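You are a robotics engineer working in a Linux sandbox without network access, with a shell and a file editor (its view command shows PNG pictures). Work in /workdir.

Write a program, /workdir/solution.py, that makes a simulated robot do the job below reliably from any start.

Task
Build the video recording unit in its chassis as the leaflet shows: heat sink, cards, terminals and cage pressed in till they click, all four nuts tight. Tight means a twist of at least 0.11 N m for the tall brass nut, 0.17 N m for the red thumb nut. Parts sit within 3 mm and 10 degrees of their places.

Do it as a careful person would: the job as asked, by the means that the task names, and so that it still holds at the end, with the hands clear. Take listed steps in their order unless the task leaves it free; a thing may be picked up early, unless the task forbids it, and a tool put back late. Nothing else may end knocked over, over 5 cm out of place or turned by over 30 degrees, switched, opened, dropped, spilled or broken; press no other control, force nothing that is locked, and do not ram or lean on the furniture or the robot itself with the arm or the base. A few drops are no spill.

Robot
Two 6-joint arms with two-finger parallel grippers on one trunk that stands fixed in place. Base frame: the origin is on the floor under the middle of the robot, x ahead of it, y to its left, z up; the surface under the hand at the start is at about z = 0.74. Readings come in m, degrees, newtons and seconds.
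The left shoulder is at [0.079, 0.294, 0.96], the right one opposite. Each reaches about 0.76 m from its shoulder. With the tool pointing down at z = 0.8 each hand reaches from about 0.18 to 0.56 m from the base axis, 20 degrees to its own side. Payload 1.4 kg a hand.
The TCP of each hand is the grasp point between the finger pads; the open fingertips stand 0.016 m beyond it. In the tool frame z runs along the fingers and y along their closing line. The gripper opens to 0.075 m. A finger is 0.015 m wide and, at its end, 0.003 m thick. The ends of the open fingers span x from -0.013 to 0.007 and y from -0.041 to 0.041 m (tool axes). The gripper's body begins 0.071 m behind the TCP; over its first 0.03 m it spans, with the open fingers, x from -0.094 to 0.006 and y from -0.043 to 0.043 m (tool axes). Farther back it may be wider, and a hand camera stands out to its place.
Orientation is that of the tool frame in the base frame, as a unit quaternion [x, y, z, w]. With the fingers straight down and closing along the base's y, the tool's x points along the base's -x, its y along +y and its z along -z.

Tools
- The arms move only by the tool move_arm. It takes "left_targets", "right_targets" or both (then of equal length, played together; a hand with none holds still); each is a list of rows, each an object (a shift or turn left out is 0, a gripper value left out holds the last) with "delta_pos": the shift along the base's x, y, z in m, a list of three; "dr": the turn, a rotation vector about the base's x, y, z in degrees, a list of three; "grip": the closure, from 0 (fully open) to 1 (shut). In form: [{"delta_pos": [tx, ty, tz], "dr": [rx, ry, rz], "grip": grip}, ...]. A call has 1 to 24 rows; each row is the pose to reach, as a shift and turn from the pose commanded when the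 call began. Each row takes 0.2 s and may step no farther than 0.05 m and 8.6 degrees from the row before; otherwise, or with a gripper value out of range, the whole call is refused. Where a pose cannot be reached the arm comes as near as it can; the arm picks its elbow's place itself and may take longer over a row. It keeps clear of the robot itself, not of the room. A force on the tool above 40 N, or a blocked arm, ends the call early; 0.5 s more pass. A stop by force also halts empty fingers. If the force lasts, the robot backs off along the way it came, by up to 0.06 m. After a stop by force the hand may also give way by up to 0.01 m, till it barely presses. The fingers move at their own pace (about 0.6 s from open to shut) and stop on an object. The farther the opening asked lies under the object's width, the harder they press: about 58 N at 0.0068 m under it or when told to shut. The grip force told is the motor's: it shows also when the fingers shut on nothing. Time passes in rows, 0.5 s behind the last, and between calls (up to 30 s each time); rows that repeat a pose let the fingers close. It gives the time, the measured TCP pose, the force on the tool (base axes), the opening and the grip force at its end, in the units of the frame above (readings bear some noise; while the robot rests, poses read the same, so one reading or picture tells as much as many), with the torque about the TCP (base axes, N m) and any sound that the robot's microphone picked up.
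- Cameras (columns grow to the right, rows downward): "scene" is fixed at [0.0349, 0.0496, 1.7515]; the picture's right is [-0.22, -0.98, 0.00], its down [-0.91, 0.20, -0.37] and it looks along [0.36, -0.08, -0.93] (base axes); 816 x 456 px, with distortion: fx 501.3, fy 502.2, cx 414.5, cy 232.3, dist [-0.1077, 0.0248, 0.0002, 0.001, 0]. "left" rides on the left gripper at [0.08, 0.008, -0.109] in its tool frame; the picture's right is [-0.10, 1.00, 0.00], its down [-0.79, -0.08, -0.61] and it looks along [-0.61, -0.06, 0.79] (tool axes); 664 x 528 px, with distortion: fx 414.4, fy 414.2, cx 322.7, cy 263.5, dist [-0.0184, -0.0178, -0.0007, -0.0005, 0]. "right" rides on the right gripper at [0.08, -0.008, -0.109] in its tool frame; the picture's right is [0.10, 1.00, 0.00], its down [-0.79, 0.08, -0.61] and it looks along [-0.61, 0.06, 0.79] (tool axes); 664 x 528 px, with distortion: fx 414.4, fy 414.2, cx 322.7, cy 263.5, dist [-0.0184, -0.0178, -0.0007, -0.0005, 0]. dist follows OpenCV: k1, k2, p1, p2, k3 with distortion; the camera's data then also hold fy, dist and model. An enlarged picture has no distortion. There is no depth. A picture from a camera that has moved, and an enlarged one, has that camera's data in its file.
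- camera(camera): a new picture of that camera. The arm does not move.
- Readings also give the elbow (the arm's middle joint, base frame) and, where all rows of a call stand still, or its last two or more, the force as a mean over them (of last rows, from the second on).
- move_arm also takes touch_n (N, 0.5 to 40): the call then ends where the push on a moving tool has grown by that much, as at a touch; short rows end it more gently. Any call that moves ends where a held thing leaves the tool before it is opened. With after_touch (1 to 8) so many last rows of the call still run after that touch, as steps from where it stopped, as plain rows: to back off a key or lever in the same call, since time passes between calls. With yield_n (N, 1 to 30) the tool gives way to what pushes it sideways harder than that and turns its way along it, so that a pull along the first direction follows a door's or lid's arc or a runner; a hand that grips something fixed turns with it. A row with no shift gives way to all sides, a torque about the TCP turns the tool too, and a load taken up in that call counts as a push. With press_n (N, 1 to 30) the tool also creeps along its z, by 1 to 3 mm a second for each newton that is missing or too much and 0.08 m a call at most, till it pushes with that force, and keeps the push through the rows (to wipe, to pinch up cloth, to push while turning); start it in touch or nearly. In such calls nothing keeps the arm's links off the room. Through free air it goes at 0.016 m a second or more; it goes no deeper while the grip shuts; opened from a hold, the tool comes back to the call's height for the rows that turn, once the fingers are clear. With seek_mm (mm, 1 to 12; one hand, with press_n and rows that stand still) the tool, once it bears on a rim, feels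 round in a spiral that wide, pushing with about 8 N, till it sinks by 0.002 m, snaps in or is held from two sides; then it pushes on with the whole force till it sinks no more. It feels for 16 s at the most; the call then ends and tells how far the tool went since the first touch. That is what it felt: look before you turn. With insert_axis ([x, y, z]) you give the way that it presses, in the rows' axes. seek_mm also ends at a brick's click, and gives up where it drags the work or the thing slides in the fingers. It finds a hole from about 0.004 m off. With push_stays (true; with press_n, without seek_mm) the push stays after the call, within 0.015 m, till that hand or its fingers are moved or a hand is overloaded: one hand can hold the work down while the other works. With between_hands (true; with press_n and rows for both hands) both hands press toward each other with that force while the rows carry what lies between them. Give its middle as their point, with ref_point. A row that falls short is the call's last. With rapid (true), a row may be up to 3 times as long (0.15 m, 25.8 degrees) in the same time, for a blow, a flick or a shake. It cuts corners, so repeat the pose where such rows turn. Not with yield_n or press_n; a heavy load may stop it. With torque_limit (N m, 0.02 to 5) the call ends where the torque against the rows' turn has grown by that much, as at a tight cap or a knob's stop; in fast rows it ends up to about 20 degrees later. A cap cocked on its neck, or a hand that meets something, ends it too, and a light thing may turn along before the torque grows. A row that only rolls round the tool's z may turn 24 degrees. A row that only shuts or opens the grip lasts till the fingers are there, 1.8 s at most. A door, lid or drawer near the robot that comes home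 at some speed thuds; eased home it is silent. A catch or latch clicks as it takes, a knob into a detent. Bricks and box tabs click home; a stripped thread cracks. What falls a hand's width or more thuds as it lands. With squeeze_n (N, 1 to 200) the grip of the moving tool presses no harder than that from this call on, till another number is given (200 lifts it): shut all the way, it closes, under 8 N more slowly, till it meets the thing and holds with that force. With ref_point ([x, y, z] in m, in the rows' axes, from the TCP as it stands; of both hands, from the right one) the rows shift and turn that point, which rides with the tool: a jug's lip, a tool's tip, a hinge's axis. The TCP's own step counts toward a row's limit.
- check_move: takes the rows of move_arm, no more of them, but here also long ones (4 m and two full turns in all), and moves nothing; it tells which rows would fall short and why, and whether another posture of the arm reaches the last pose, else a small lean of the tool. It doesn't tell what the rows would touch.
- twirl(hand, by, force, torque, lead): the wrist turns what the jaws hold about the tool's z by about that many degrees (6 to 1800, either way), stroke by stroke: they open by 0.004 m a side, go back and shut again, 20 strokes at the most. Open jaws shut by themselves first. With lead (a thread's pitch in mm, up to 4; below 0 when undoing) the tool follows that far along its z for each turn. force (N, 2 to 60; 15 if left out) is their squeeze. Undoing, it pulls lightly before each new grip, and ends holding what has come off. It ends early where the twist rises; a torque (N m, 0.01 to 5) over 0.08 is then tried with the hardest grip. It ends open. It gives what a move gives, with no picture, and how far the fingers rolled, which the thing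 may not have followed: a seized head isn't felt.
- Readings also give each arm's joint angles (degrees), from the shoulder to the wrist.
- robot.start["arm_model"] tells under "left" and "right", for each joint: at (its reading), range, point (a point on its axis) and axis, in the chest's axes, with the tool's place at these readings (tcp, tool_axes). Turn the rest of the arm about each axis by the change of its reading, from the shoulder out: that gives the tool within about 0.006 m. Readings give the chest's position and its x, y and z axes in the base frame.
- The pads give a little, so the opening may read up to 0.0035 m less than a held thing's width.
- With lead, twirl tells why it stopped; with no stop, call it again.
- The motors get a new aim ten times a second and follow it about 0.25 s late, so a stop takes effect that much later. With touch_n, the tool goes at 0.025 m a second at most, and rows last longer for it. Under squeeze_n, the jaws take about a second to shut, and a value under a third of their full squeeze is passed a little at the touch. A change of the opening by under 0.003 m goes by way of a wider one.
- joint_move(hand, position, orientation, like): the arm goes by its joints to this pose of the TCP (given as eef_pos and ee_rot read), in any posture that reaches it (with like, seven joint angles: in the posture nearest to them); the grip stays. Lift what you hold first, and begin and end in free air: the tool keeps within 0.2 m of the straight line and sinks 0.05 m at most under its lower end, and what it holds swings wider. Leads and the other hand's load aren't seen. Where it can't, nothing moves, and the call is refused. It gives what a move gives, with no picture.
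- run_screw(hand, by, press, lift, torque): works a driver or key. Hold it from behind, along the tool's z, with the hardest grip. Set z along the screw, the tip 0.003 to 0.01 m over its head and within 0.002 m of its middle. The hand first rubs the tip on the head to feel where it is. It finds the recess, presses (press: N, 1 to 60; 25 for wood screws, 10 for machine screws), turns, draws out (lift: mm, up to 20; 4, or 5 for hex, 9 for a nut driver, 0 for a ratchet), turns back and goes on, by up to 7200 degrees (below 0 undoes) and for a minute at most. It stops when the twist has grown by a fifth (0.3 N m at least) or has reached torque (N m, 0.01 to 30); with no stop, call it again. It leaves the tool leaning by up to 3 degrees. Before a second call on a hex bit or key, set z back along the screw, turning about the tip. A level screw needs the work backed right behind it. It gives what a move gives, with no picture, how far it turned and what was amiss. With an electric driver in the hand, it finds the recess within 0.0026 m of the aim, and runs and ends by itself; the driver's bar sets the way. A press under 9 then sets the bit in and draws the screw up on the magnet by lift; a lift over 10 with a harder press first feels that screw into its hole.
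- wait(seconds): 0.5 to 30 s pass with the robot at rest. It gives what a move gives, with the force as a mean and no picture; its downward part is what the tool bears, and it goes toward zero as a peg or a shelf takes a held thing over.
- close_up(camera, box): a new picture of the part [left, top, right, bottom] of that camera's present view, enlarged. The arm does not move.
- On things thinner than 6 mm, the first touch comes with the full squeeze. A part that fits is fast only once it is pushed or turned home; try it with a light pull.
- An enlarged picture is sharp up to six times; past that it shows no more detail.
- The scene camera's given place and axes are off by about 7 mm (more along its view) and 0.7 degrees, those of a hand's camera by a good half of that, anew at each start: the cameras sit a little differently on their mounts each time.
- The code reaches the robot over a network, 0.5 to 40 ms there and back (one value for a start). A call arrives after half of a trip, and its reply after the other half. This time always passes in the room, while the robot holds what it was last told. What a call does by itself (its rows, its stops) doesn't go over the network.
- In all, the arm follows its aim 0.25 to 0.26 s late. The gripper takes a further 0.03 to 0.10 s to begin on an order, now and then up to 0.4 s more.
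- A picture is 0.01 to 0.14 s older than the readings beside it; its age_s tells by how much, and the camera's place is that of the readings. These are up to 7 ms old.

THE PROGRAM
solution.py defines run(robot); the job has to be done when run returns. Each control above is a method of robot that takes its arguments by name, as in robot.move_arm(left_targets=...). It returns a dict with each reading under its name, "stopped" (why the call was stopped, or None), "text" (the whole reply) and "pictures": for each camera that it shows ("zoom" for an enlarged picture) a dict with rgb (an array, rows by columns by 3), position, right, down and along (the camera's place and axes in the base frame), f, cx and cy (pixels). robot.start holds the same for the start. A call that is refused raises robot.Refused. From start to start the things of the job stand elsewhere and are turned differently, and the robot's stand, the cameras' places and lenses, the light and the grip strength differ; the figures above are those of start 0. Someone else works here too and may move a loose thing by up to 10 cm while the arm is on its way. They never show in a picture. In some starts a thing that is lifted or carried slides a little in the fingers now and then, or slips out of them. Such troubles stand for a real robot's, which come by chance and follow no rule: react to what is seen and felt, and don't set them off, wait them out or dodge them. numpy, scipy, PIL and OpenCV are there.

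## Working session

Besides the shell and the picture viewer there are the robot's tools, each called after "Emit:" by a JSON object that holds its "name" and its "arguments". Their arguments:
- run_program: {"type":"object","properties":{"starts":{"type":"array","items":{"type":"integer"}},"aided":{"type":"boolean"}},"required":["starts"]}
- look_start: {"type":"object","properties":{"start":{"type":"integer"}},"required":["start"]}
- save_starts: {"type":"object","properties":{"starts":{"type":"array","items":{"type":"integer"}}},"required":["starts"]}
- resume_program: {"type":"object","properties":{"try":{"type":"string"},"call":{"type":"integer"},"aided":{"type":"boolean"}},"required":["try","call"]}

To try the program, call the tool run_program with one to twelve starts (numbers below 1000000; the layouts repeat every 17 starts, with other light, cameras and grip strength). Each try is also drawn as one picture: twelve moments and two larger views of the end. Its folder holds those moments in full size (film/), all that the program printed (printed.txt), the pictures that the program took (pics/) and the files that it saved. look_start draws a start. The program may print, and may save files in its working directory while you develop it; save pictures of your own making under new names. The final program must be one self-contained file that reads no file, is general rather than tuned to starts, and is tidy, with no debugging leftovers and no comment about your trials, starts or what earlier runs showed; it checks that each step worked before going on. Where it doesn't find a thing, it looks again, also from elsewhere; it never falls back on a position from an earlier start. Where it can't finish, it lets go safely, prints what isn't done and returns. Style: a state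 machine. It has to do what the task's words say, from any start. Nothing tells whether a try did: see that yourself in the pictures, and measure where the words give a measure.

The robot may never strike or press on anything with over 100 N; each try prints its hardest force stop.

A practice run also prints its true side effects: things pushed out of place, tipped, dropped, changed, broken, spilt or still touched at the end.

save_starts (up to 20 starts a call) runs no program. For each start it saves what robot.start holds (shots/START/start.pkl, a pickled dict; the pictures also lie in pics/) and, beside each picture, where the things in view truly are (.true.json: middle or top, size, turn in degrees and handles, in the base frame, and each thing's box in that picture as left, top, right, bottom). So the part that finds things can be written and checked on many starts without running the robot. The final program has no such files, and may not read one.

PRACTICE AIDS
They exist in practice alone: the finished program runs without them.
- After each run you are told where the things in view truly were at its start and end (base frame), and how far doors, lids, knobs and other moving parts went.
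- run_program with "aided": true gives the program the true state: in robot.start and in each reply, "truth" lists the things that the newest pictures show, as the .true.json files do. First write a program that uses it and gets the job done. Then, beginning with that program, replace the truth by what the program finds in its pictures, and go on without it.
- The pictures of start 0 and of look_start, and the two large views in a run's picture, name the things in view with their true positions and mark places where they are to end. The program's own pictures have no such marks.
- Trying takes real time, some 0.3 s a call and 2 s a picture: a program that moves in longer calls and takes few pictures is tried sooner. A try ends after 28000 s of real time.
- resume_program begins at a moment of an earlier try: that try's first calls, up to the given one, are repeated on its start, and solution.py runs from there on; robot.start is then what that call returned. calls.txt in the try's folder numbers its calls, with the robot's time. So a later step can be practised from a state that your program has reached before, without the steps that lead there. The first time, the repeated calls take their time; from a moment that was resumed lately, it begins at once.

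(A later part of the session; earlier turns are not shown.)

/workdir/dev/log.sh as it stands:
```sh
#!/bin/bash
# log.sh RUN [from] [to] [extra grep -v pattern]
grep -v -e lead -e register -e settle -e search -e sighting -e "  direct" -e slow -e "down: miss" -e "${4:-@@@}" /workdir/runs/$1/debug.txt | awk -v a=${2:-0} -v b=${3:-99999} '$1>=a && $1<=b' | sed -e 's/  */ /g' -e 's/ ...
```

```bash
cd /workdir && cat src/k_plan.py
```

```text
# ---------------------------------------------------------------------------------------------- choosing grasps

# Where each part may be gripped: closing axis, the box between the two faces, and what such a grip costs extra.
HANDLES = {
    "board": [(1, (-12, 6), (-30, -18), (2, 14.7), 0), (0, (-12, 6), (-30, -18), (2, 14.7), 0.5),
              (1, (-12, 12), (37.8, 46.2), (2, 8.6), 7), (0, (-42.2, -33.8), (-16, 16), (2, 8.7), 7)],
    "brass nut": [(1, (-0.5, 0.5), (-8, 8), (13.5, 21.5), 0)],
    "red nut": [(1, (-0.5, 0.5), (-12, 12), (5.5, 13.5), 0)],
    "coin cell": [(1, (-7.5, 7.5), (-1.6, 1.6), (2, 19), 0)],
    "heat sink": [(1, (-16, 16), (-16, 16), (0, 18.3), 0), (0, (-16, 16), (-16, 16), (0, 18.3), 0.7)],
    "power card": [(1, (-8, 8), (-5, 5), (10.8, 28.8), 0), (0, (-21, 21), (-1, 1), (0, 32), 0.5)],
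    "memory card": [(1, (-1, 1), (-27, 27), (0, 28), 0.5), (0, (-2.2, 2.2), (-12, 12), (10, 25), 0)],
    "terminal": [(1, (-5, 5), (-12, 12), (6, 18), 0), (0, (-5, 5), (-12, 12), (6, 18), 0)],
    "fan": [(1, (-5, 5), (-20, 20), (0, 40), 0), (0, (-5, 5), (-20, 20), (0, 40), 0.5)],
    "filter": [(1, (-1.5, 1.5), (-20, 20), (0, 56), 0.5), (0, (-1.5, 1.5), (-15, 15), (42, 56), 0)],
    "cage": [(1, (-22, 22), (-1.9, 1.9), (20, 40), 0), (1, (-20, 20), (-27, 27), (5, 22), 2)],
    "disk": [(1, (-25, 25), (-7.5, 7.5), (40, 70), 0)],
    "lid": [(0, (-14, 14), (-24, 24), (66, 83), 0)]}
# More handles, for parts that lie awkwardly.
SPARE_HANDLES = {
    "brass nut": [(2, (-4, 4), (-4, 4), (0, 22), 2)], "red nut": [(2, (-4, 4), (-4, 4), (0, 14), 2)],
    "coin cell": [(0, (-10, 10), (-1.6, 1.6), (9.5, 10.5), 2)], "heat sink": [(2, (-16, 16), (-16, 16), (0, 18.3), 1)],
    "power card": [(2, (-12, 12), (-1, 1), (0, 32), 1)], "memory card": [(2, (-1, 1), (-14, 14), (0, 28), 1)],
    "terminal": [(2, (-3, 3), (-11, 11), (0, 18), 1)], "filter": [(2, (-1.5, 1.5), (-14, 14), (0, 56), 1)],
    "disk": [(2, (-25, 25), (-7.5, 7.5), (0, 70), 2), (1, (20, 50), (-7.5, 7.5), (40, 70), 2)]}
# The axes that may point up when a part is laid down on the way, and the holders that keep it upright.
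RESTS = {"board": [Z], "brass nut": [Z, X, -Z], "red nut": [Z, X, -Z], "coin cell": [Y], "heat sink": [Z, X, Y],
         "power card": [Y], "memory card": [X], "terminal": [Z, X, Y], "fan": [Z, X], "filter": [X], "cage": [Z, Y],
         "disk": [X], "lid": [Z]}
STANDS = {"power card": ["power card"], "memory card": ["memory card"], "coin cell": ["coin cell"], "filter": ["filter"],
          "disk": ["disk a", "disk b"]}
LEAST_ROOM, REGRASP = 0.2, 6.0


class Grips:
    """Tool poses in a part's frame, with their widths and costs. Those of a group have the same orientation.
    Bold grips are more, and they make do with narrower margins."""

    def __init__(self, kind, bold, poses, width, cost, group):
        self.poses, self.width, self.cost, self.group = map(np.array, (poses, width, cost, group))
        self.first = np.flatnonzero(np.diff(self.group, prepend=-1))
        self.bold, self.release_gap = bold, 0.2 if bold else 0.8
        self.pick_gap = 6.0 if kind == "lid" else 1.5 if bold else 3.0

    def least(self, values):
        return np.minimum.reduceat(values, self.first)

    def shell(self, side, width, rough):
        return hand_shell(side, width, rough) * np.float32([1, 1, 1, 0.35 if self.bold else 1])


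@functools.lru_cache(2)
def grips_of(kind, bold=False):
    """All ways to lay the finger pads on a handle; a wide patch of contact near the part's middle is cheap."""
    rows, depths = [], (12, 14) if kind == "lid" else (3, 4.5) * bold + (6, 8, 10, 12.5, 15, 18, 22, 27)
    for axis, *ranges, extra in HANDLES[kind] + SPARE_HANDLES.get(kind, []) * bold:
        closing, start = np.eye(3)[axis], -Z if axis < 2 else X
        face = np.array(list(itertools.product(*([np.mean(r)] if k == axis else np.linspace(*r, int(np.ptp(r)) + 1)
                                                 for k, r in enumerate(ranges)))))
        middle = face.mean(0)
        for sign, turn in itertools.product((1, -1), range(0, 360, 3 if axis < 2 else 9)):
            z = spin(turn * closing) @ start
            if z[2] > -0.4 and kind in ALWAYS_UPRIGHT or turn and kind == "coin cell" and axis == 1:
                continue
            R = np.array([np.cross(sign * closing, z), sign * closing, z]).T
            local = (face - middle) @ R
            places = np.array([(x, 0, local[:, 2].min() + depth - 16) for depth in depths for x in (-6, -3, 0, 3, 6, 10, 14)])
            x, z = (local[:, k] - places[:, k, None] for k in (0, 2))
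            on = (x < FINGER_FRONT - 1.5) & (z < 14.5 + bold) & (z > -12) & (x > FINGER[0][1] + 2 - bold + 0.87 * (z - 16))
            count = np.maximum(on.sum(1), 1)
            centre = on @ face / count[:, None]
            spread = np.sqrt(np.maximum(on @ (face ** 2).sum(1) / count - (centre ** 2).sum(1), 1e-6))
            off, rim = np.linalg.norm(np.cross(centre - middle, start), axis=1), np.abs((on * x).sum(1) / count + 2)
            cost = (2.6 / spread) ** 2 + (off / 7) ** 2 + (rim / 9) ** 2 + 0.9 * np.maximum(6 - (on * (16 - z)).max(1), 0) * bold
            group = rows[-1][3] + 1 if rows else 0
            rows += [(pose(middle + R @ p, R), np.ptp(ranges[axis]), extra + c, group) for p, c in zip(places, cost) if c < 4.5 + 4 * bold]
    return Grips(kind, bold, *zip(*rows))


def twins(kind, T):
    """The poses in which a part looks just as at T. The side that is up counts as its top."""
    middle = MODELS[kind].middle
    if kind not in ROUND:
        poses = np.array([T @ pose(middle - S @ middle, S) for S in SYMMETRIES.get(kind, HALF_TURN[:1])])
        return poses[poses[:, 2, 2] > poses[:, 2, 2].max() - 0.4]
    poses = np.array([T @ turned(HERE, a * ROUND[kind], middle) for a in range(360)])
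    if kind == "coin cell":
        return poses[::3]
    if abs(T[2, 2]) > 0.94:
        return poses[::10]
    level = np.abs(poses[:180, 2, 1]).argmin()
    return poses[(level + np.add.outer((0, 180), (0, -12, 12, -24, 24, -36, 36)).ravel()) % 360]


def like(kind, T, other):
    """The pose nearest to another one in which a part looks just as at T."""
    if kind not in ROUND:
        return min(twins(kind, T), key=lambda twin: gap(twin, other)[1])
    middle, axis, now = MODELS[kind].middle, T[:3, :3] @ ROUND[kind], other[:3, :3] @ ROUND[kind]
    R = spin(swing(now, axis if axis @ now > 0 or kind != "coin cell" else -axis)) @ other[:3, :3]
    return pose(apply(T, middle) - R @ middle, R)


def slack(poses, point, tilts, lifts=(0,)):
    """The poses, also tilted about a point and raised, and what each of these departures costs."""
    turns = [0 * X] + [sign * a * axis for a in tilts for axis in (X, Y) for sign in (1, -1)]
    ways = list(itertools.product(poses, turns, lifts))
    return (np.array([shifted(turned(T, turn, point), lift * Z) for T, turn, lift in ways]),
            np.array([0.7 * np.linalg.norm(turn) + 0.6 * lift for _, turn, lift in ways]))


def behind_trunk(arm, tools):
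    """Whether the trunk stands between the hand's camera and the fingertips."""
    tools = arm.kit @ tools
    eye, tip = (tools @ arm.mount)[..., :3, 3] + 20 * Z, tools[..., :3, 3]
    return (eye[..., 0] < TRUNK_EDGE[0]) & (np.cross(tip - eye, at(TRUNK_EDGE[0], 0, TRUNK_EDGE[1] + 5) - eye)[..., 1] < 0)


def posture_cost(arm, tools):
    """Joints near their limits, a leaning hand and a camera that looks along the table or at the trunk all cost."""
    spare = arm.reach(tools)
    lean, sight = (np.degrees(np.arccos(np.clip(-tools[..., 2, :3] @ axis, -1, 1))) for axis in (Z, arm.mount[:3, 2]))
    cost = (np.maximum(12 - spare, 0) / 5.5) ** 2 + (lean / 60) ** 2 + (np.maximum(sight - 55, 0) / 16) ** 2
    return np.where((spare > LEEWAY) & (lean < 70), cost + 4 * behind_trunk(arm, tools), np.inf)


def room_cost(room):
    return np.where(room > LEAST_ROOM, (np.maximum(3 - room, 0) / 1.4) ** 2, np.inf)


class Site:
    """What it costs an arm to hold a part at any of some poses, and lift above them, with each grip.
    The costs start as lower bounds."""

    def __init__(self, arm, relief, grips, poses, gap_, wanted=True, extra=0.0, lift=0.0):
        self.arm, self.relief, self.grips, self.poses, self.gap = arm, relief, grips, poses, gap_
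        self.base = np.full((len(poses), len(grips.cost)), np.inf)
        for row, T, more in zip(self.base, poses, np.broadcast_to(extra, len(poses))):
            tools = T @ grips.poses[grips.first]
            slope = np.degrees(np.arcsin(np.abs(tools[:, 2, 1]).clip(0, 1)))
            rough = np.where((slope < 32) & (leeway(arm.readings(tools)) > -6) & (tools[:, 2, 2] < -0.3), (slope / 16) ** 2, np.inf)
            some = np.flatnonzero(np.isfinite(rough[grips.group]) & wanted)
            row[some] = posture_cost(arm, T @ grips.poses[some]) + rough[grips.group[some]] + more
            if lift:
                row[some] += np.clip(1 - arm.reach(shifted(T, lift * Z) @ grips.poses[some]), 0, 12)
        self.cost, self.sure = self.base.copy(), ~np.isfinite(self.base)
        self.measure(*np.nonzero(~self.sure), True)

    def measure(self, k, i, rough=False):
        for width in np.unique(self.grips.width[i]):
            some = (self.grips.width[i] == width) & ~self.sure[k, i]
            a, b = k[some], i[some]
            room = self.relief.room(self.poses[a] @ self.grips.poses[b], self.grips.shell(self.arm.side, width + 2 * self.gap, rough))
            self.cost[a, b] = self.base[a, b] + room_cost(room)
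            self.sure[a, b] = not rough


class InHand:
    """Stands for the site where a part was taken: only the grip nearest to the one that holds it is open."""

    def __init__(self, arm, grips):
        self.grips, self.poses = grips, [HERE]
        self.cost = np.full((1, len(grips.cost)), np.inf)
        self.sure = np.ones(self.cost.shape, bool)
        if arm.load:
            tools = np.array([inv(T) @ arm.T for T in twins(arm.load.kind, arm.T @ arm.load.T)])[:, None, :3]
            apart = (((tools - grips.poses[:, :3]) * (30, 30, 30, 1)) ** 2).sum((2, 3))
            self.cost[0, apart.min(0).argmin()] = 0

    def measure(self, k, i):
        pass


def cheapest(sites, extra=0.0, bound=np.inf):
    """The cheapest grip that serves at all the sites: its cost, its number and the part's pose at each site."""
    for batch in range(20, 400, 10):
        total = sites[0].grips.cost + extra + sum(site.cost.min(0) for site in sites)
        best = np.argsort(total)[:batch]
        best = best[total[best] < bound]
        choices = [site.cost[:, best].argmin(0) for site in sites]
        sure = np.all([site.sure[k, best] for site, k in zip(sites, choices)], 0)
        if not len(best):
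            break
        n = sure.argmax()
        if sure[n] and total[best[n]] < total[best[0]] + 0.3:
            return total[best[n]], best[n], [site.poses[k[n]] for site, k in zip(sites, choices)]
        for site, k in zip(sites, choices):
            site.measure(k, best)
    return np.inf, None, None


def on_ground(model, R):
    """The pose with that orientation in which the part touches z = 0 with its middle over the origin."""
    return pose(-(R @ model.middle) * (1, 1, 0) - (model.corners @ R[2]).min() * Z, R)


def free_places(relief, corners, hollow, rng):
    """Frames on level ground, spread over the table, in which the outline of some corners meets nothing."""
    level = np.min([ground(FIELD + 9 * d) for d in (X, -X, Y, -Y)], 0)
    blocked = (relief.height(FIELD, 5) > level + 0.5) | (FIELD[..., 0] < TABLE_FRONT + 15) | (FIELD[..., 0] > MAT[0][1] + 20)
    reach = int(np.linalg.norm(corners[:, :2], axis=1).max() / FIELD_CELL) + 1
    places = []
    for R in (spin(a * Z) for a in range(0, 360, 15)):
        foot = np.zeros((2 * reach + 1,) * 2, np.float32)
        outline = cv2.convexHull(np.round((corners @ R.T)[:, 1::-1] / FIELD_CELL + reach).astype(np.int32))
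        cv2.drawContours(foot, [outline], 0, 1, 1 if hollow else -1)
        free = cv2.filter2D(np.pad(np.float32(blocked), 1, constant_values=1), -1, foot, borderType=cv2.BORDER_REPLICATE)[1:-1, 1:-1] < 0.5
        margin = np.minimum(cv2.distanceTransform(np.uint8(free), cv2.DIST_L2, 3), 4)[free]
        spots = FIELD[free][np.argsort(rng.random(len(margin)) - margin)]
        spots = spots[np.unique(np.floor(spots[:, 0] / 25) * 100 + np.floor(spots[:, 1] / 25), return_index=True)[1]]
        places += [pose(spot + ground(spot) * Z, R) for spot in spots]
    return rng.permutation(np.reshape(places, (-1, 4, 4)))


class Rest:
    """One way of putting a part down, and the places (frames on the ground) where there is room for it."""

    def __init__(self, kind, relief, rng, up=None, holder=None):
        model, R = MODELS[kind], np.eye(3) if holder else spin(swing(up, Z))
        self.model, self.holder, self.T = model, holder, on_ground(model, R)
        angles = np.array([(0, 0, 0)] + [a * axis for axis in (X, Y) for a in (-6, -3, 3, 6)], float)
        angles = angles[:1] if model.radius > 45 else angles * (0.7 if holder else 1)
        self.leans = np.array([on_ground(model, spin(a) @ R) for a in angles])
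        self.leans[:, :2, 3] *= not holder
        self.lean_costs = (np.linalg.norm(angles, axis=1) / (3 if holder else 5)) ** 2
        if holder:
            self.places = np.array([pose((*HOLDERS[holder][0], 0), R) for R in HALF_TURN])
            if (relief.height(self.places[:1, :3, 3]) > 1).any():
                self.places = self.places[:0]
            return
        self.places = free_places(relief, apply(self.T, model.corners), kind == "lid", rng)[:450]

    def ground_costs(self, grips):
        """For each grip: what the ground and the part itself make it cost to take the part up, and to put it down."""
        costs = []
        for T in self.leans:
            tools, cost = T @ grips.poses, np.full(len(grips.cost), np.inf)
            for width in np.unique(grips.width):
                some = (grips.width == width) & (np.abs(tools[:, 2, 1]) < 0.02) & (tools[:, 2, 2] < -0.3)
                shell = grips.shell("left", width, True)
                cost[some] = room_cost((tools[some, 2, :3] @ shell[:, :3].T - shell[:, 3]).min(1) + tools[some, 2, 3])
            costs.append(cost)
        up, relief = np.full(len(grips.cost), np.inf), Relief([(self.model, self.T)], alone=True)
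        for width, rough in itertools.product(np.unique(grips.width), (True, False)):
            some = (grips.width == width) & np.isfinite(costs[0] if rough else up)
            up[some] = room_cost(relief.room(self.T @ grips.poses[some], grips.shell("left", width + 2 * grips.pick_gap, rough)))
        return up, np.min(costs + self.lean_costs[:, None], 0)

    def place_costs(self, arm, relief, grips, useful):
        """Rough costs for each place and each useful group of grips."""
        costs = np.full((len(self.places), len(grips.first)), np.inf)
        tools = self.places[:, None] @ self.T @ grips.poses[grips.first[useful]]
        some = posture_cost(arm, tools)
        free = np.isfinite(some)
        tools = tools[free]
        tools[:, 2, 3] += 6
        some[free] += np.where(relief.room(tools, hand_shell(arm.side, 30, True)[::5]) > 0, 0, np.inf)
        costs[:, useful] = some
        return costs


class Move:
    """An arm takes a part at start, with the tool at pick, and holds it with the tool at grip (both in the part's
    frame). It carries the part to end: its seat, a holder or the ground. Let go there, the part comes to rest."""

    def __init__(self, side, grips, number, thing, start, end, onto, rest):
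        self.side, self.grip, self.width = side, grips.poses[number], grips.width[number]
        self.start, self.end, self.onto, self.rest = like(thing.kind, thing.T, start), end, onto, rest
        self.pick = inv(self.start) @ start @ self.grip


def rests_of(kind, before, relief, rng):
    """The ways to put a part down. The holder that it stood in before is none of them."""
    rests = [Rest(kind, relief, rng, up=up) for up in RESTS[kind]]
    rests += [Rest(kind, before, rng, holder=name) for name in STANDS.get(kind, ())]
    return [rest for rest in rests if len(rest.places)]


def plan(bench, arms, thing, seat, prices, rng):
    """The next move that brings a part toward its seat. prices: extra costs for each arm, a regrasp and a direct move."""
    least, move = plan_with(grips_of(thing.kind), bench, arms, thing, seat, prices, rng)
    if least > 20:
        cost, other = plan_with(grips_of(thing.kind, True), bench, arms, thing, seat, prices, rng)
        if cost + 7 < least:
            return cost + 7, other
    return least, move


def plan_with(grips, bench, arms, thing, goal, prices, rng):
    relief, loose = bench.relief(thing), grips.bold and thing.kind[-3:] != "nut"
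    starts, askew = slack(twins(thing.kind, thing.T), thing.middle, (4, 8, 12)[:3 if thing.kind == "lid" else loose] * grips.bold)
    goals, awry = slack(twins(thing.kind, pose(goal.place)), goal.place, (3,) * loose,
                        (0, min(goal.depth - 2.5, 6))[:1 + (loose and not goal.fastening)])
    pick = {side: Site(arm, bench.relief(), grips, starts, grips.pick_gap, extra=prices[side] + askew)
            if thing in bench.things else InHand(arm, grips) for side, arm in arms.items()}
    seat = {side: Site(arm, relief, grips, goals, grips.release_gap, extra=awry, lift=goal.headroom) for side, arm in arms.items()}
    least, move = np.inf, None
    for side in arms:
        cost, number, poses = cheapest([pick[side], seat[side]], prices["direct"], least)
        if cost < least:
            least, move = cost, Move(side, grips, number, thing, *poses, "seat", pose(goal.place))
    debug(f"  direct {least:.1f}; pick", [round(cheapest([s])[0], 1) for s in pick.values()], "seat", [round(cheapest([s])[0], 1) for s in seat.values()])  #d
    step = prices["regrasp"]
    if least < step + 3:
        return least, move
    rests = rests_of(thing.kind, bench.relief(), relief, rng)
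    grounds = [rest.ground_costs(grips) for rest in rests]
    tables = [{side: rest.place_costs(arm, relief, grips, np.isfinite(grips.least(down))) for side, arm in arms.items()}
              for rest, (_, down) in zip(rests, grounds)]

    def over_places(table, costs):
        return np.min([(table[side] + grips.least(grips.cost + costs[side])).min(1) for side in arms], 0)

    onward = {side: np.full(len(grips.cost), np.inf) for side in arms}
    for again in range(3):
        ahead = [over_places(table, {side: up + np.minimum(seat[side].cost.min(0), onward[side]) for side in arms})
                 for table, (up, _) in zip(tables, grounds)]
        for side in arms if again < 2 and rests else ():
            onward[side] = step + prices["delay"] + np.min([down + (table[side] + value[:, None]).min(0)[grips.group]
                                              for table, value, (_, down) in zip(tables, ahead, grounds)], 0)
    offers = sorted((total, n, j) for n, (table, value, (_, down)) in enumerate(zip(tables, ahead, grounds))
                    for j, total in enumerate(step + value + over_places(table, {s: down + pick[s].cost.min(0) for s in arms})))
    good = 0
    for total, n, j in offers[:70]:
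        if total > least - 0.5 or good >= 12:
            break
        rest, (up, down) = rests[n], grounds[n]
        place, first, then = rest.places[j], (np.inf, None), np.inf
        for side, arm in arms.items():
            site = Site(arm, relief, grips, place @ rest.leans, grips.pick_gap, np.isfinite(down + pick[side].cost.min(0)), rest.lean_costs)
            cost, number, poses = cheapest([pick[side], site], bound=min(first[0], least - step))
            if cost < first[0]:
                first = cost, Move(side, grips, number, thing, *poses, rest.holder or "ground", place @ rest.T)
        for side, arm in arms.items() if first[1] else ():
            site = Site(arm, relief, grips, (place @ rest.T)[None], grips.pick_gap, np.isfinite(up), 0.5 * (side != first[1].side))
            then = min(then, cheapest([site, seat[side]], up, then)[0])
            then = min(then, cheapest([site], up + onward[side], then)[0])
        good += np.isfinite(then)
        if first[0] + step + then < least:
            least, move = first[0] + step + then, first[1]
    return least, move
```

```bash
cd /workdir && W=200 bash dev/log.sh 027_start24 615 735 "push" | head -70
```

```text
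 615 903.7 lowered to 13.3: [1.8 -0.4 11. -0. -0.5 -0.1] 
 620 907.0 true [-1.0, -44.2, 44.0] yaw -90.0 tilt 0 [9.0, 79.0]
 620 907.0 true [-1.0, -76.2, 44.0] yaw -89.0 tilt 1 [9.0, 80.0]
 620 907.0 held 0.78/0.78 e49/52 from anchor [0.3 -0.2 1.3 0.3 -0. 0.1] 
 620 907.0 seen at [1.4 -0.3 -0.6 0.3 -0.5 -0.1]
 629 915.3 true [-1.0, -44.2, 44.0] yaw -90.0 tilt 0 [9.0, 79.0]
 629 915.3 true [-1.0, -76.2, 44.0] yaw -90.0 tilt 0 [9.0, 79.0]
 629 915.3 seated 0.78 c0.89 s0.69 n212 off [0.5 -0.3 -0.3 -0.6 -0.1 -0.]
 629 915.3 == lid [0. 0. 20.]
 629 915.3 plan 54.9 right w28 lean 40>39 onto ground [9. -225. 41.] > [-158. -152. 0.]
 632 922.2 true [8.0, -225.2, 41.0] yaw -90.0 tilt 0 [0.0, 83.0]
 632 922.2 seen 0.93 c0.89 s0.70 moved 0.9 0.4
 634 927.7 at grip: miss [-0.6 -0.4 -0.3] 0.4 force [2. 0.1 1.1]
 636 930.3 closed: width 0.0 of 28.0 squeeze 44.0 miss [1.9 -2.2 -4.4]
 636 930.3 TROUBLE in grip: the fingers did not close on the lid
 640 934.8 UNSTEADY right [0.1 -0.2 -0. -0.2 -0.1 0.1] [0.6 1.1 1.6 -0.1 -0.3 0.1]
 641 935.8 plan 55.3 right w28 lean 40>39 onto ground [8. -226. 41.] > [-160. -200. 0.]
 644 937.6 true [11.0, -224.2, 41.0] yaw -90.0 tilt 0 [0.0, 83.0]
 644 937.6 seen 0.92 c0.89 s0.69 moved 3.5 0.1
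 646 941.1 at grip: miss [-0.1 0.8 0.2] 0.2 force [1.9 -0.5 2.1]
 647 942.6 closed: width 0.7 of 28.0 squeeze 0.6 miss [1. -1.6 -4.]
 647 942.6 TROUBLE in grip: the fingers did not close on the lid
 657 955.6 true [16.0, -222.2, 41.0] yaw -90.0 tilt 0 [0.0, 83.0]
 660 960.5 true [16.0, -222.2, 41.0] yaw -90.0 tilt 0 [0.0, 83.0]
 660 960.5 located 0.84 c0.86 s1.00 at [15.7 -222.8 -0.6] up [-0. -0. 1.]
 660 960.5 plan 56.5 right w28 lean 38>36 onto ground [16. -223. 41.] > [-160. -198. 0.]
 664 969.1 true [16.0, -222.2, 41.0] yaw -90.0 tilt 0 [0.0, 83.0]
 664 969.1 seen 0.93 c0.88 s0.73 moved 0.5 0.5
 669 974.9 at grip: miss [0.2 -0.3 -1.5] 0.3 force [-1.3 -0.1 0.3]
 670 976.5 closed: width 0.0 of 28.0 squeeze 43.2 miss [1.7 -0.6 -6.1]
 670 976.5 TROUBLE in grip: the fingers did not close on the lid
 673 980.1 plan 57.3 right w28 lean 35>33 onto ground [16. -223. 41.] > [-158. -152. 0.]
 676 982.1 true [18.0, -222.2, 41.0] yaw -90.0 tilt 0 [0.0, 83.0]
 676 982.1 seen 0.94 c0.88 s0.74 moved 1.7 0.2
 676 982.1 plan 57.7 right w28 lean 26>24 onto ground [18. -222. 41.] > [-160. -198. 0.]
 679 984.7 true [18.0, -222.2, 41.0] yaw -90.0 tilt 0 [0.0, 83.0]
 679 984.7 seen 0.94 c0.88 s0.77 moved 0.3 0.2
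 679 984.7 plan 57.7 right w28 lean 35>33 onto ground [18. -222. 41.] > [-160. -200. 0.]
 683 988.5 true [18.0, -222.2, 41.0] yaw -90.0 tilt 0 [0.0, 83.0]
 683 988.5 seen 0.93 c0.88 s0.73 moved 0.3 0.4
 685 991.7 at grip: miss [-0.4 -0.4 -1.1] 0.4 force [-8.2 1.1 -0.2]
 687 994.2 closed: width 0.1 of 28.0 squeeze 32.5 miss [2. -1.7 -5.5]
 687 994.2 TROUBLE in grip: the fingers did not close on the lid
 690 997.7 plan 57.8 right w28 lean 27>24 onto ground [18. -222. 41.] > [-160. -198. 0.]
 694 1001.0 true [21.0, -221.2, 41.0] yaw -90.0 tilt 0 [0.0, 83.0]
 694 1001.0 seen 0.94 c0.89 s0.76 moved 3.0 0.4
 694 1001.0 plan 58.8 right w28 lean 26>24 onto ground [21. -221. 41.] > [-160. -198. 0.]
 697 1003.4 true [21.0, -221.2, 41.0] yaw -90.0 tilt 0 [0.0, 83.0]
 697 1003.4 seen 0.93 c0.89 s0.79 moved 0.3 0.2
 697 1003.4 plan 58.7 right w28 lean 26>24 onto ground [21. -221. 41.] > [-160. -202. 0.]
 699 1003.4 true [21.0, -221.2, 41.0] yaw -90.0 tilt 0 [0.0, 83.0]
 699 1003.4 seen 0.93 c0.88 s0.79 moved 0.2 0.1
 701 1008.2 at grip: miss [-1.8 1.1 -6.9] 0.4 force [7.3 0.3 -0.1]
 701 1008.2 TROUBLE in grip: the fingers did not get round the part
 707 1013.7 true [21.0, -221.2, 41.0] yaw -90.0 tilt 0 [0.0, 83.0]
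 711 1020.3 true [21.0, -221.2, 41.0] yaw -90.0 tilt 0 [0.0, 83.0]
 711 1020.3 located 0.88 c0.86 s1.00 at [21. -221.6 -1.2] up [-0. -0. 1.]
 711 1020.3 plan 57.9 right w28 lean 27>24 onto ground [21. -222. 40.] > [-160. -208. 0.]
 715 1031.3 true [21.0, -221.2, 41.0] yaw -90.0 tilt 0 [0.0, 83.0]
 715 1031.3 seen 0.93 c0.88 s0.79 moved 0.2 0.5
 715 1031.3 plan 58.7 right w28 lean 26>24 onto ground [21. -222. 40.] > [-160. -200. 0.]
 718 1033.9 true [21.0, -221.2, 41.0] yaw -90.0 tilt 0 [0.0, 83.0]
 718 1033.9 seen 0.93 c0.88 s0.80 moved 0.2 0.1
 718 1033.9 plan 58.6 right w28 lean 26>24 onto ground [21. -222. 40.] > [-160. -200. 0.]
 721 1036.6 true [21.0, -221.2, 41.0] yaw -90.0 tilt 0 [0.0, 83.0]
 721 1036.6 seen 0.93 c0.88 s0.80 moved 0.1 0.1
 725 1041.6 at grip: miss [0.2 -0.9 -2.4] 0.4 force [-3.4 0.4 -0.2]
 726 1043.2 closed: width 0.4 of 28.0 squeeze 0.8 miss [1.2 -2.1 -5.5]
 726 1043.2 TROUBLE in grip: the fingers did not close on the lid
 728 1045.5 UNSTEADY right [-0.1 -0.3 0.3 -0.3 0. -0.] [0.7 -0.9 1.4 -0. -0.3 -0.1]
```

```bash
cd /workdir && W=175 bash dev/log.sh 027_start18 660 900 | cut -c1-175 | head -110
```

```text
 662 948.4 true [0.0, -43.2, 44.0] yaw -90.0 tilt 0 [9.0, 79.0]
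 662 948.4 true [-3.0, -79.2, 68.0] yaw -90.0 tilt 1 [32.0, 103.0]
 662 948.4 held 0.76/0.78 e53/56 from anchor [-0.2 0.1 1.2 -0.8 -0.7 0.1] 
 663 951.2 lowered to 13.3: [2.3 0.7 13.8 0.1 -0.5 0.2] 
 666 954.7 push 2: off [1. 0.7 -1.4] turn [0.1 -0.2 -0.] F [4.7 1.9 0.2] w 14.7 
 668 954.7 true [0.0, -43.2, 44.0] yaw -90.0 tilt 0 [9.0, 79.0]
 668 954.7 true [0.0, -75.2, 44.0] yaw -90.0 tilt 0 [9.0, 79.0]
 668 954.7 held 0.76/0.76 e50/50 from anchor [-0.1 0. 0.9 -0.7 -0.9 0.1] 
 668 954.7 seen at [1.2 0.5 -0.5 0. -0.4 -0.3]
 674 961.1 true [0.0, -43.2, 44.0] yaw -90.0 tilt 0 [9.0, 79.0]
 674 961.1 true [0.0, -75.2, 44.0] yaw -90.0 tilt 0 [9.0, 79.0]
 674 961.1 seated 0.79 c0.89 s0.66 n252 off [0.5 0.6 -0.6 0.1 0.1 -0.3]
 674 961.1 == lid [0. 0. 20.]
 674 961.1 plan 54.0 right w28 lean 17>15 onto ground [-0. -215. 41.] > [-160. -178. 0.]
 677 967.9 true [0.0, -218.2, 41.0] yaw 89.0 tilt 0 [0.0, 83.0]
 677 967.9 seen 0.90 c0.88 s0.78 moved 3.3 0.3
 677 967.9 plan 54.1 right w28 lean 23>21 onto ground [-0. -218. 41.] > [-160. -178. 0.]
 681 974.5 true [0.0, -218.2, 41.0] yaw 89.0 tilt 0 [0.0, 83.0]
 681 974.5 seen 0.93 c0.87 s0.80 moved 0.3 0.2
 681 974.5 plan 53.7 right w28 lean 12>9 onto ground [-0. -219. 41.] > [-160. -150. 0.]
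 684 977.5 true [0.0, -218.2, 41.0] yaw 89.0 tilt 0 [0.0, 83.0]
 684 977.5 MOVED right [-0.1 -1.3 0.3 0.1 0.1 0.]
 686 978.6 true [0.0, -218.2, 41.0] yaw 89.0 tilt 0 [0.0, 83.0]
 686 978.6 seen 0.92 c0.88 s0.78 moved 0.8 0.2
 690 984.0 at grip: miss [0.2 -1.1 -0.4] 0.2 force [2.5 0. 0.7]
 691 984.9 closed: width 28.6 of 28.0 squeeze 53.8 miss [-3.3 -1.7 -1.4]
 696 993.8 !! move_arm right hand out of reach, approached as far as the arm can: row 13 (row 13: joint 4 at its end (1 is at the shoulder); short by 0.002 m and 4.0 degrees
 697 994.8 TROUBLE in carry: the arm was stopped on its way
 705 1005.5 true [-158.0, -142.2, 58.0] yaw -91.0 tilt 3 [12.0, 105.0]
 705 1005.5 held 0.58/0.68 e89/119 from anchor [-1. -2. 3.6 2.2 0.3 0.8] SLID
 710 1010.8 true [-162.0, -152.2, 48.0] yaw -90.0 tilt 2 [3.0, 93.0]
 710 1010.8 held 0.68/0.68 e122/121 from anchor [0. -0.3 -0. -0.3 0.2 -0.] 
 712 1015.4 lowered to 0.0: [0.2 0.6 0.6 0.4 -0.1 0.1] 
 719 1023.0 plan 37.7 left w28 lean 66>66 onto seat [-160. -150. 42.] > [0. 0. 20.]
 723 1033.9 true [-170.0, -151.2, 41.0] yaw -89.0 tilt 0 [0.0, 83.0]
 723 1033.9 seen 0.80 c0.84 s0.24 moved 10.8 0.3
 729 1040.7 at grip: miss [-0.3 0.1 -0.7] 0.3 force [0.9 -0.2 0.8]
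 730 1041.6 closed: width 27.5 of 28.0 squeeze 54.4 miss [-0.6 -0.4 -0.5]
 736 1051.0 UNSTEADY left [0. 0.6 4.2 -0.7 0. -0.3] [-6.1 1.5 -28.8 0.9 4.3 0.1]
 739 1052.0 true [-10.0, 0.9, 136.0] yaw -90.0 tilt 2 [92.0, 180.0]
 739 1052.0 held 0.63/0.63 e39/40 from anchor [-0.5 0. 0. 0.1 -0.6 -0.2] 
 746 1059.2 true [-6.0, 0.9, 78.0] yaw -90.0 tilt 3 [32.0, 125.0]
 746 1059.2 MOVED left [-0.2 -1.2 0.6 -0.1 -0. 0.]
 748 1060.4 true [-6.0, 0.9, 78.0] yaw -90.0 tilt 3 [32.0, 125.0]
 748 1060.4 held 0.64/0.64 e41/41 from anchor [-0.6 -0. 0.1 0. -0.6 -0.2] 
 750 1064.1 lowered to 7.1: [-0.6 -7.1 17. -1.8 -0.1 -0.4] 
 752 1066.1 UNSTEADY left [-0.1 0.1 -0.3 0.3 -0. 0.1] [-0.8 -1.4 0.1 0. 0. -0.2]
 753 1067.1 push 2: off [-3.9 -5.3 8.3] turn [-1.3 0.5 -0.5] F [-2.4 0.1 -0.2] w 27.5 
 755 1067.1 true [-6.0, -3.1, 77.0] yaw -90.0 tilt 3 [31.0, 122.0]
 755 1067.1 held 0.64/0.64 e41/42 from anchor [-0.6 -0. 0.1 0.1 -0.6 -0.2] 
 755 1067.1 seen at [-3.9 -5.2 15.4 -1.3 0.5 -0.5]
 757 1073.1 wiggle: off [2. 0.7 -4.] turn [0.1 -0.4 0.2] 
 758 1073.8 push 2: off [2.3 0.2 3.7] turn [0. -0.4 0.1] F [5.8 -0.6 -2.6] w 27.5 
 760 1073.8 true [0.0, 1.9, 71.0] yaw -89.0 tilt 4 [25.0, 117.0]
 760 1073.8 held 0.60/0.60 e38/40 from anchor [-0.6 0. 0.2 0.1 -1. -0.4] 
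 760 1073.8 seen at [2. -0.5 10.9 -0.4 -0.2 0.2]
 760 1073.8 TROUBLE in lower: the lid does not go in
 768 1082.2 true [-1.0, 1.9, 150.0] yaw -89.0 tilt 5 [102.0, 197.0]
 768 1082.2 held 0.60/0.60 e38/38 from anchor [-0.5 0. 0.2 0.1 -1. -0.4] 
 773 1087.5 true [-4.0, 1.9, 78.0] yaw -90.0 tilt 3 [32.0, 124.0]
 773 1087.5 held 0.60/0.60 e38/38 from anchor [-0.5 0. 0.2 0.1 -1. -0.4] 
 775 1091.1 lowered to 7.1: [-0. -4.3 16.9 -1.1 -0.4 -0.4] 
 777 1092.9 push 2: off [-2.2 -2.7 8.8] turn [-0.9 0.2 -0.4] F [-1.5 -0.3 -0.3] w 27.5 
 779 1092.9 true [-4.0, -1.1, 77.0] yaw -90.0 tilt 3 [32.0, 123.0]
 779 1092.9 held 0.61/0.61 e39/39 from anchor [-0.5 -0. 0.2 0.2 -1. -0.4] 
 779 1092.9 seen at [-2.2 -2.6 15.9 -0.9 0.2 -0.5]
 781 1099.0 wiggle: off [2.5 2.1 -4.9] turn [0.5 -0.7 0.2] 
 782 1099.8 push 2: off [2.7 0.5 3.4] turn [0.2 -0.9 -0.1] F [4.9 -0.4 0.1] w 27.5 
 784 1099.8 true [0.0, 1.9, 71.0] yaw -89.0 tilt 4 [25.0, 117.0]
 784 1099.8 held 0.64/0.64 e44/44 from anchor [0. 0. 0.2 0.3 -1.6 -0.6] 
 784 1099.8 seen at [2.3 -0.3 10.3 -0.4 -0.6 -0.1]
 784 1099.8 TROUBLE in lower: the lid does not go in
 789 1104.8 true [-1.0, 1.9, 150.0] yaw -89.0 tilt 5 [103.0, 197.0]
 789 1104.8 held 0.63/0.64 e44/46 from anchor [-0. -0. 0.3 0.3 -1.6 -0.6] 
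 793 1109.0 true [-4.0, 0.9, 79.0] yaw -90.0 tilt 3 [34.0, 124.0]
 793 1109.0 held 0.63/0.64 e43/46 from anchor [-0.1 0. 0.3 0.3 -1.6 -0.7] 
 795 1112.5 lowered to 7.1: [-0.8 -4.6 15.9 -1.1 0.1 -0.2] 
 797 1114.2 push 2: off [-1. -2.6 8.4] turn [-1. 0.2 -0.2] F [4.3 -0.1 1.] w 27.5 
 799 1114.2 true [-2.0, -1.1, 77.0] yaw -89.0 tilt 3 [31.0, 123.0]
 799 1114.2 held 0.64/0.64 e44/44 from anchor [-0.1 0. 0.3 0.3 -1.7 -0.7] 
 799 1114.2 seen at [-1.1 -4.6 15.5 -1.1 0.2 -0.2]
 801 1120.3 wiggle: off [1.6 2.4 -5.5] turn [0.4 -0.4 0.3] 
 802 1121.0 push 2: off [1.7 2.5 1.8] turn [0.1 -0.4 0.1] F [-9.3 1.1 -1.1] w 27.5 
 804 1121.0 true [0.0, 1.9, 71.0] yaw -89.0 tilt 4 [25.0, 117.0]
 804 1121.0 held 0.65/0.65 e47/47 from anchor [-0.1 -0. 0.3 0.3 -2.3 -0.7] 
 804 1121.0 seen at [1.5 -0.5 9.1 -0.6 -0.4 0.2]
 804 1121.0 TROUBLE in lower: the lid does not go in
 806 1123.9 UNSTEADY left [-0.2 0.1 -0.6 0.4 0. -0.] [-0.1 -1.6 1.9 0. -0.1 -0.1]
 807 1125.0 plan 49.3 left w28 lean 63>63 onto ground [-171. -150. 41.] > [-165. 72. 0.]
 811 1130.3 true [-164.0, 72.8, 64.0] yaw -90.0 tilt 2 [19.0, 109.0]
 811 1130.3 held 0.65/0.65 e48/48 from anchor [-0.1 0. 0.4 0.3 -2.3 -0.8] 
 816 1134.1 true [-165.0, 72.8, 51.0] yaw -90.0 tilt 1 [7.0, 94.0]
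 816 1134.1 held 0.65/0.65 e48/48 from anchor [0. 0. 0.4 0.3 -2.2 -0.8] 
 817 1136.4 lowered to 0.0: [1.1 3. 2.9 0.2 -0.6 0.] 
 822 1141.6 plan 29.6 left w28 lean 45>45 onto seat [-165. 72. 42.] > [0. 0. 20.]
 827 1150.8 true [-165.0, 75.8, 41.0] yaw -90.0 tilt 0 [0.0, 83.0]
 827 1150.8 seen 0.87 c0.81 s0.66 moved 4.3 0.2
 829 1154.2 at grip: miss [-0.4 0.1 -0.8] 0.3 force [-1.3 -0.6 -0.3]
 830 1155.1 closed: width 27.7 of 28.0 squeeze 53.7 miss [-0.4 0.8 -0.6]
 836 1163.7 UNSTEADY left [0. -1.1 1.3 0.2 -0. -0.] [-2.8 0.5 3. 0.1 0.4 -0.]
 837 1164.7 UNSTEADY left [0. 0.4 -1.2 0.6 -0. 0.1] [0.5 -0.1 2.2 -0.1 -0.3 -0.1]
 840 1165.8 true [5.0, 2.9, 158.0] yaw -90.0 tilt 9 [105.0, 212.0]
 840 1165.8 held 0.83/0.83 e186/188 from anchor [-0.7 -0.1 0.6 -0.3 0.3 -0.1] 
 847 1174.5 true [-3.0, 0.9, 77.0] yaw -89.0 tilt 3 [32.0, 122.0]
 847 1174.5 held 0.82/0.82 e183/184 from anchor [-0.6 -0.1 0.7 -0.4 0.2 -0.2] 
 849 1179.0 lowered to 7.1: [-2.5 -1.5 14.4 -0.8 0. -0.] 
 851 1180.8 push 2: off [-1.9 -2.7 6.1] turn [-1. 0.4 0.6] F [4.1 -0.8 1.2] w 27.7 
 853 1180.8 true [-5.0, -1.1, 76.0] yaw -89.0 tilt 3 [29.0, 123.0]
 853 1180.8 held 0.82/0.82 e182/183 from anchor [-0.4 -0.1 0.7 -0.3 0. -0.1] 
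 853 1180.8 seen at [-2.7 -2.1 13.9 -1.1 0.4 0.7]
```

```bash
cd /workdir && sed -n 1,164p src/b_models.py | grep -n -i -A14 -e "^LID" -e "def lid" | head -70; cat src/d_kinematics.py
```

```text
12:LID_Z, LID_HEIGHT = 20.0, 66.0
13-
14-
15-def at(x, y, z):
16-    return np.array([x, y, z], float)
17-
18-
19-def block(middle, size, z, colour, drawn=True):
20-    return box(span(middle[0], size[0]), span(middle[1], size[1]), z, colour, drawn)
21-
22-
23-def fence(middle, size, wall, z, colour):
24-    """Four plain walls of the given outer size."""
25-    (x, y), (a, b) = middle, size
26-    return [solid for s in (-0.5, 0.5) for solid in (block((x + s * (a - wall), y), (wall, b), z, colour),
--
93:def lid_model():
94-    under, plate = SHOULDER_Z - LID_Z, LID_HEIGHT + 4
95-    solids = fence((0, 0), (137, 197), 2, (0, under), "black")
96-    solids += [block((0, 0), (137, 197), (under, LID_HEIGHT), "black"), block((0, 0), (28, 89.6), (LID_HEIGHT, plate), "steel")]
97-    solids += [block((6.3 * k, 0), (2.8, 89.6), (plate, 83), "steel") for k in range(-2, 3)]
98-    return Model(solids, [ring(at(x, y, LID_HEIGHT), 3.1) for x, y in POSTS], 2.0)
99-
100-
101-CHASSIS = Model(chassis_solids(), step=2.0)
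102-FIXTURES = Model(holder_solids())
103-KIT = Model(CHASSIS.solids + FIXTURES.solids + [box(*MAT, (TABLE_Z, 0), "mat")], step=2.0)
104-SURROUNDINGS = Model([box((-30, 300), (318, 700), (TABLE_Z, 31), "tray"), box((-10, 280), (345, 700), (31, 55), "cloth"),
105-                      box((-272, 25), (-700, -362), (TABLE_Z, 31), "tray"), box((-255, 10), (-700, -385), (31, 55), "cloth"),
106-                      box((25, 400), (-700, -338), (TABLE_Z, 30), "cloth"),
107-                      Solid([(x, y, z) for x, z in ((100, TABLE_Z), (195, 260), (290, 260), (320, TABLE_Z)) for y in (-255, 205)], "paper")])

# -------------------------------------------------------------------------------------------------- kinematics

SHOULDER, SHOULDER_OUT, UPPER, FORE, WRIST = np.array([60.0, 300.0, 960.0]), 20.0, 264.0, 252.24, 74.0
FLANGE = np.array([-44.0, 0.0, -166.3])
JOINT_LOW = np.array([-115.0, -80.0, 16.0, -69.0, -82.0, -112.0])
JOINT_HIGH = np.array([115.0, 110.0, 145.0, 97.0, 82.0, 112.0])
STRAIGHTEST = 11.0
DOWN = np.diag([-1.0, 1.0, -1.0])
TRUNK_ZONE = (162.0, 852.0)


def chain(side, q):
    """The tool's pose and each joint's point and axis (base frame) for joint angles: waist, shoulder, elbow,
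    wrist pitch, wrist yaw and roll."""
    q = np.radians(q)
    out, across = np.array([np.cos(q[0]), np.sin(q[0]), 0]), np.array([-np.sin(q[0]), np.cos(q[0]), 0])
    lean = np.cumsum(q[1:4])[:, None]
    links = np.sin(lean) * out + np.cos(lean) * Z
    base = SHOULDER * (1, SIDES[side], 1)
    points = np.cumsum([base, SHOULDER_OUT * out, *(links * [[UPPER], [FORE], [WRIST]]), 0 * Z], axis=0)
    hinge = np.cos(lean[2]) * out - np.sin(lean[2]) * Z
    z, sideways = np.cos(q[4]) * links[2] + np.sin(q[4]) * across, np.cos(q[4]) * across - np.sin(q[4]) * links[2]
    R = np.array([np.cos(q[5]) * hinge + np.sin(q[5]) * sideways, np.cos(q[5]) * sideways - np.sin(q[5]) * hinge, z]).T
    return pose(points[4] - R @ FLANGE, R), points, np.array([Z, across, across, across, -hinge, z])


def forward(side, q):
    """The rotations and places (base frame) of the tool for a stack of joint angles."""
    lean = np.cumsum(q[:, 1:4], 1)
    R = Rotation.from_euler("ZY", np.c_[q[:, 0], lean[:, 2]], degrees=True)
    R = (R * Rotation.from_euler("XZ", q[:, 4:] * (-1, 1), degrees=True)).as_matrix()
    out, up = (f(np.radians(lean)) @ (UPPER, FORE, WRIST) for f in (np.sin, np.cos))
    wrist = np.c_[(out + SHOULDER_OUT)[:, None] * np.c_[np.cos(np.radians(q[:, 0])), np.sin(np.radians(q[:, 0]))], up]
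    return R, SHOULDER * (1, SIDES[side], 1) + wrist - R @ FLANGE


def trunk_room(side, q):
    """For a stack of postures: how far the hand stays from the zone that the robot keeps free round its trunk."""
    R, p = map(np.float32, forward(side, q))
    points, corners = hand_outline(side)
    room = (R[:, 0] @ corners.T).min(1) + p[:, 0] - TRUNK_ZONE[0]
    near = room < 20
    x, z = (R[near, k] @ points.T + p[near, k, None] for k in (0, 2))
    room[near] = np.maximum(x - TRUNK_ZONE[0], z - TRUNK_ZONE[1]).min(1)
    return room


@functools.cache
def hand_outline(side):
    """Points along the ridges of the hand, and those of them that span its hull."""
    ridges = [ridge for solid in finger_solids(WIDEST) + body_solids(side) for ridge in solid.ridges()]
    points = np.vstack([*ridges, along(ridges, 15)[0]])
    points = np.float32(points[np.unique(np.floor(points / 14), axis=0, return_index=True)[1]])
    return points, points[ConvexHull(points).vertices]


def joints(side, T):
    """Joint angles for tool poses (base frame; one or a stack). Out of reach, the elbow's angle is 0."""
    x, z = T[..., :3, 0], T[..., :3, 2]
    w = T[..., :3, 3] + T[..., :3, :3] @ FLANGE - SHOULDER * (1, SIDES[side], 1)
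    waist = np.arctan2(w[..., 1], w[..., 0])
    c, s = np.cos(waist), np.sin(waist)
    yaw = np.arcsin(np.clip(c * z[..., 1] - s * z[..., 0], -1, 1))
    lean = np.arctan2(c * z[..., 0] + s * z[..., 1], z[..., 2]) % (2 * np.pi)
    u = np.hypot(w[..., 0], w[..., 1]) - SHOULDER_OUT - WRIST * np.sin(lean)
    v = w[..., 2] - WRIST * np.cos(lean)
    elbow = np.arccos(np.clip((u * u + v * v - UPPER ** 2 - FORE ** 2) / (2 * UPPER * FORE), -1, 1))
    shoulder = np.arctan2(u, v) - np.arctan2(FORE * np.sin(elbow), UPPER + FORE * np.cos(elbow))
    x_out, x_across = c * x[..., 0] + s * x[..., 1], c * x[..., 1] - s * x[..., 0]
    roll = np.arctan2(np.cos(yaw) * x_across - np.sin(yaw) * (np.sin(lean) * x_out + np.cos(lean) * x[..., 2]),
                      np.cos(lean) * x_out - np.sin(lean) * x[..., 2])
    return np.degrees(np.stack([waist, shoulder, elbow, lean - shoulder - elbow, yaw, roll], -1))


def leeway(q):
    """Degrees by which the joint nearest to its limit stays inside it. Those of a stretched elbow count half."""
    return np.minimum((q - JOINT_LOW) * (1, 1, 0.5, 1, 1, 1), JOINT_HIGH - q).min(-1)


def bent(q, least):
    """The posture, drawn in if its elbow is bent by less than that."""
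    return q + max(least - q[2], 0) * np.array([0, -0.5, 1, -0.5, 0, 0])


def jacobian(side, q, point=None):
    """Shift (mm) of the TCP or another point of the tool, and turn (degrees), for a degree of each joint."""
    T, points, axes = chain(side, q)
    return np.vstack([np.radians(np.cross(axes, (T[:3, 3] if point is None else point) - points)).T, axes.T])
```

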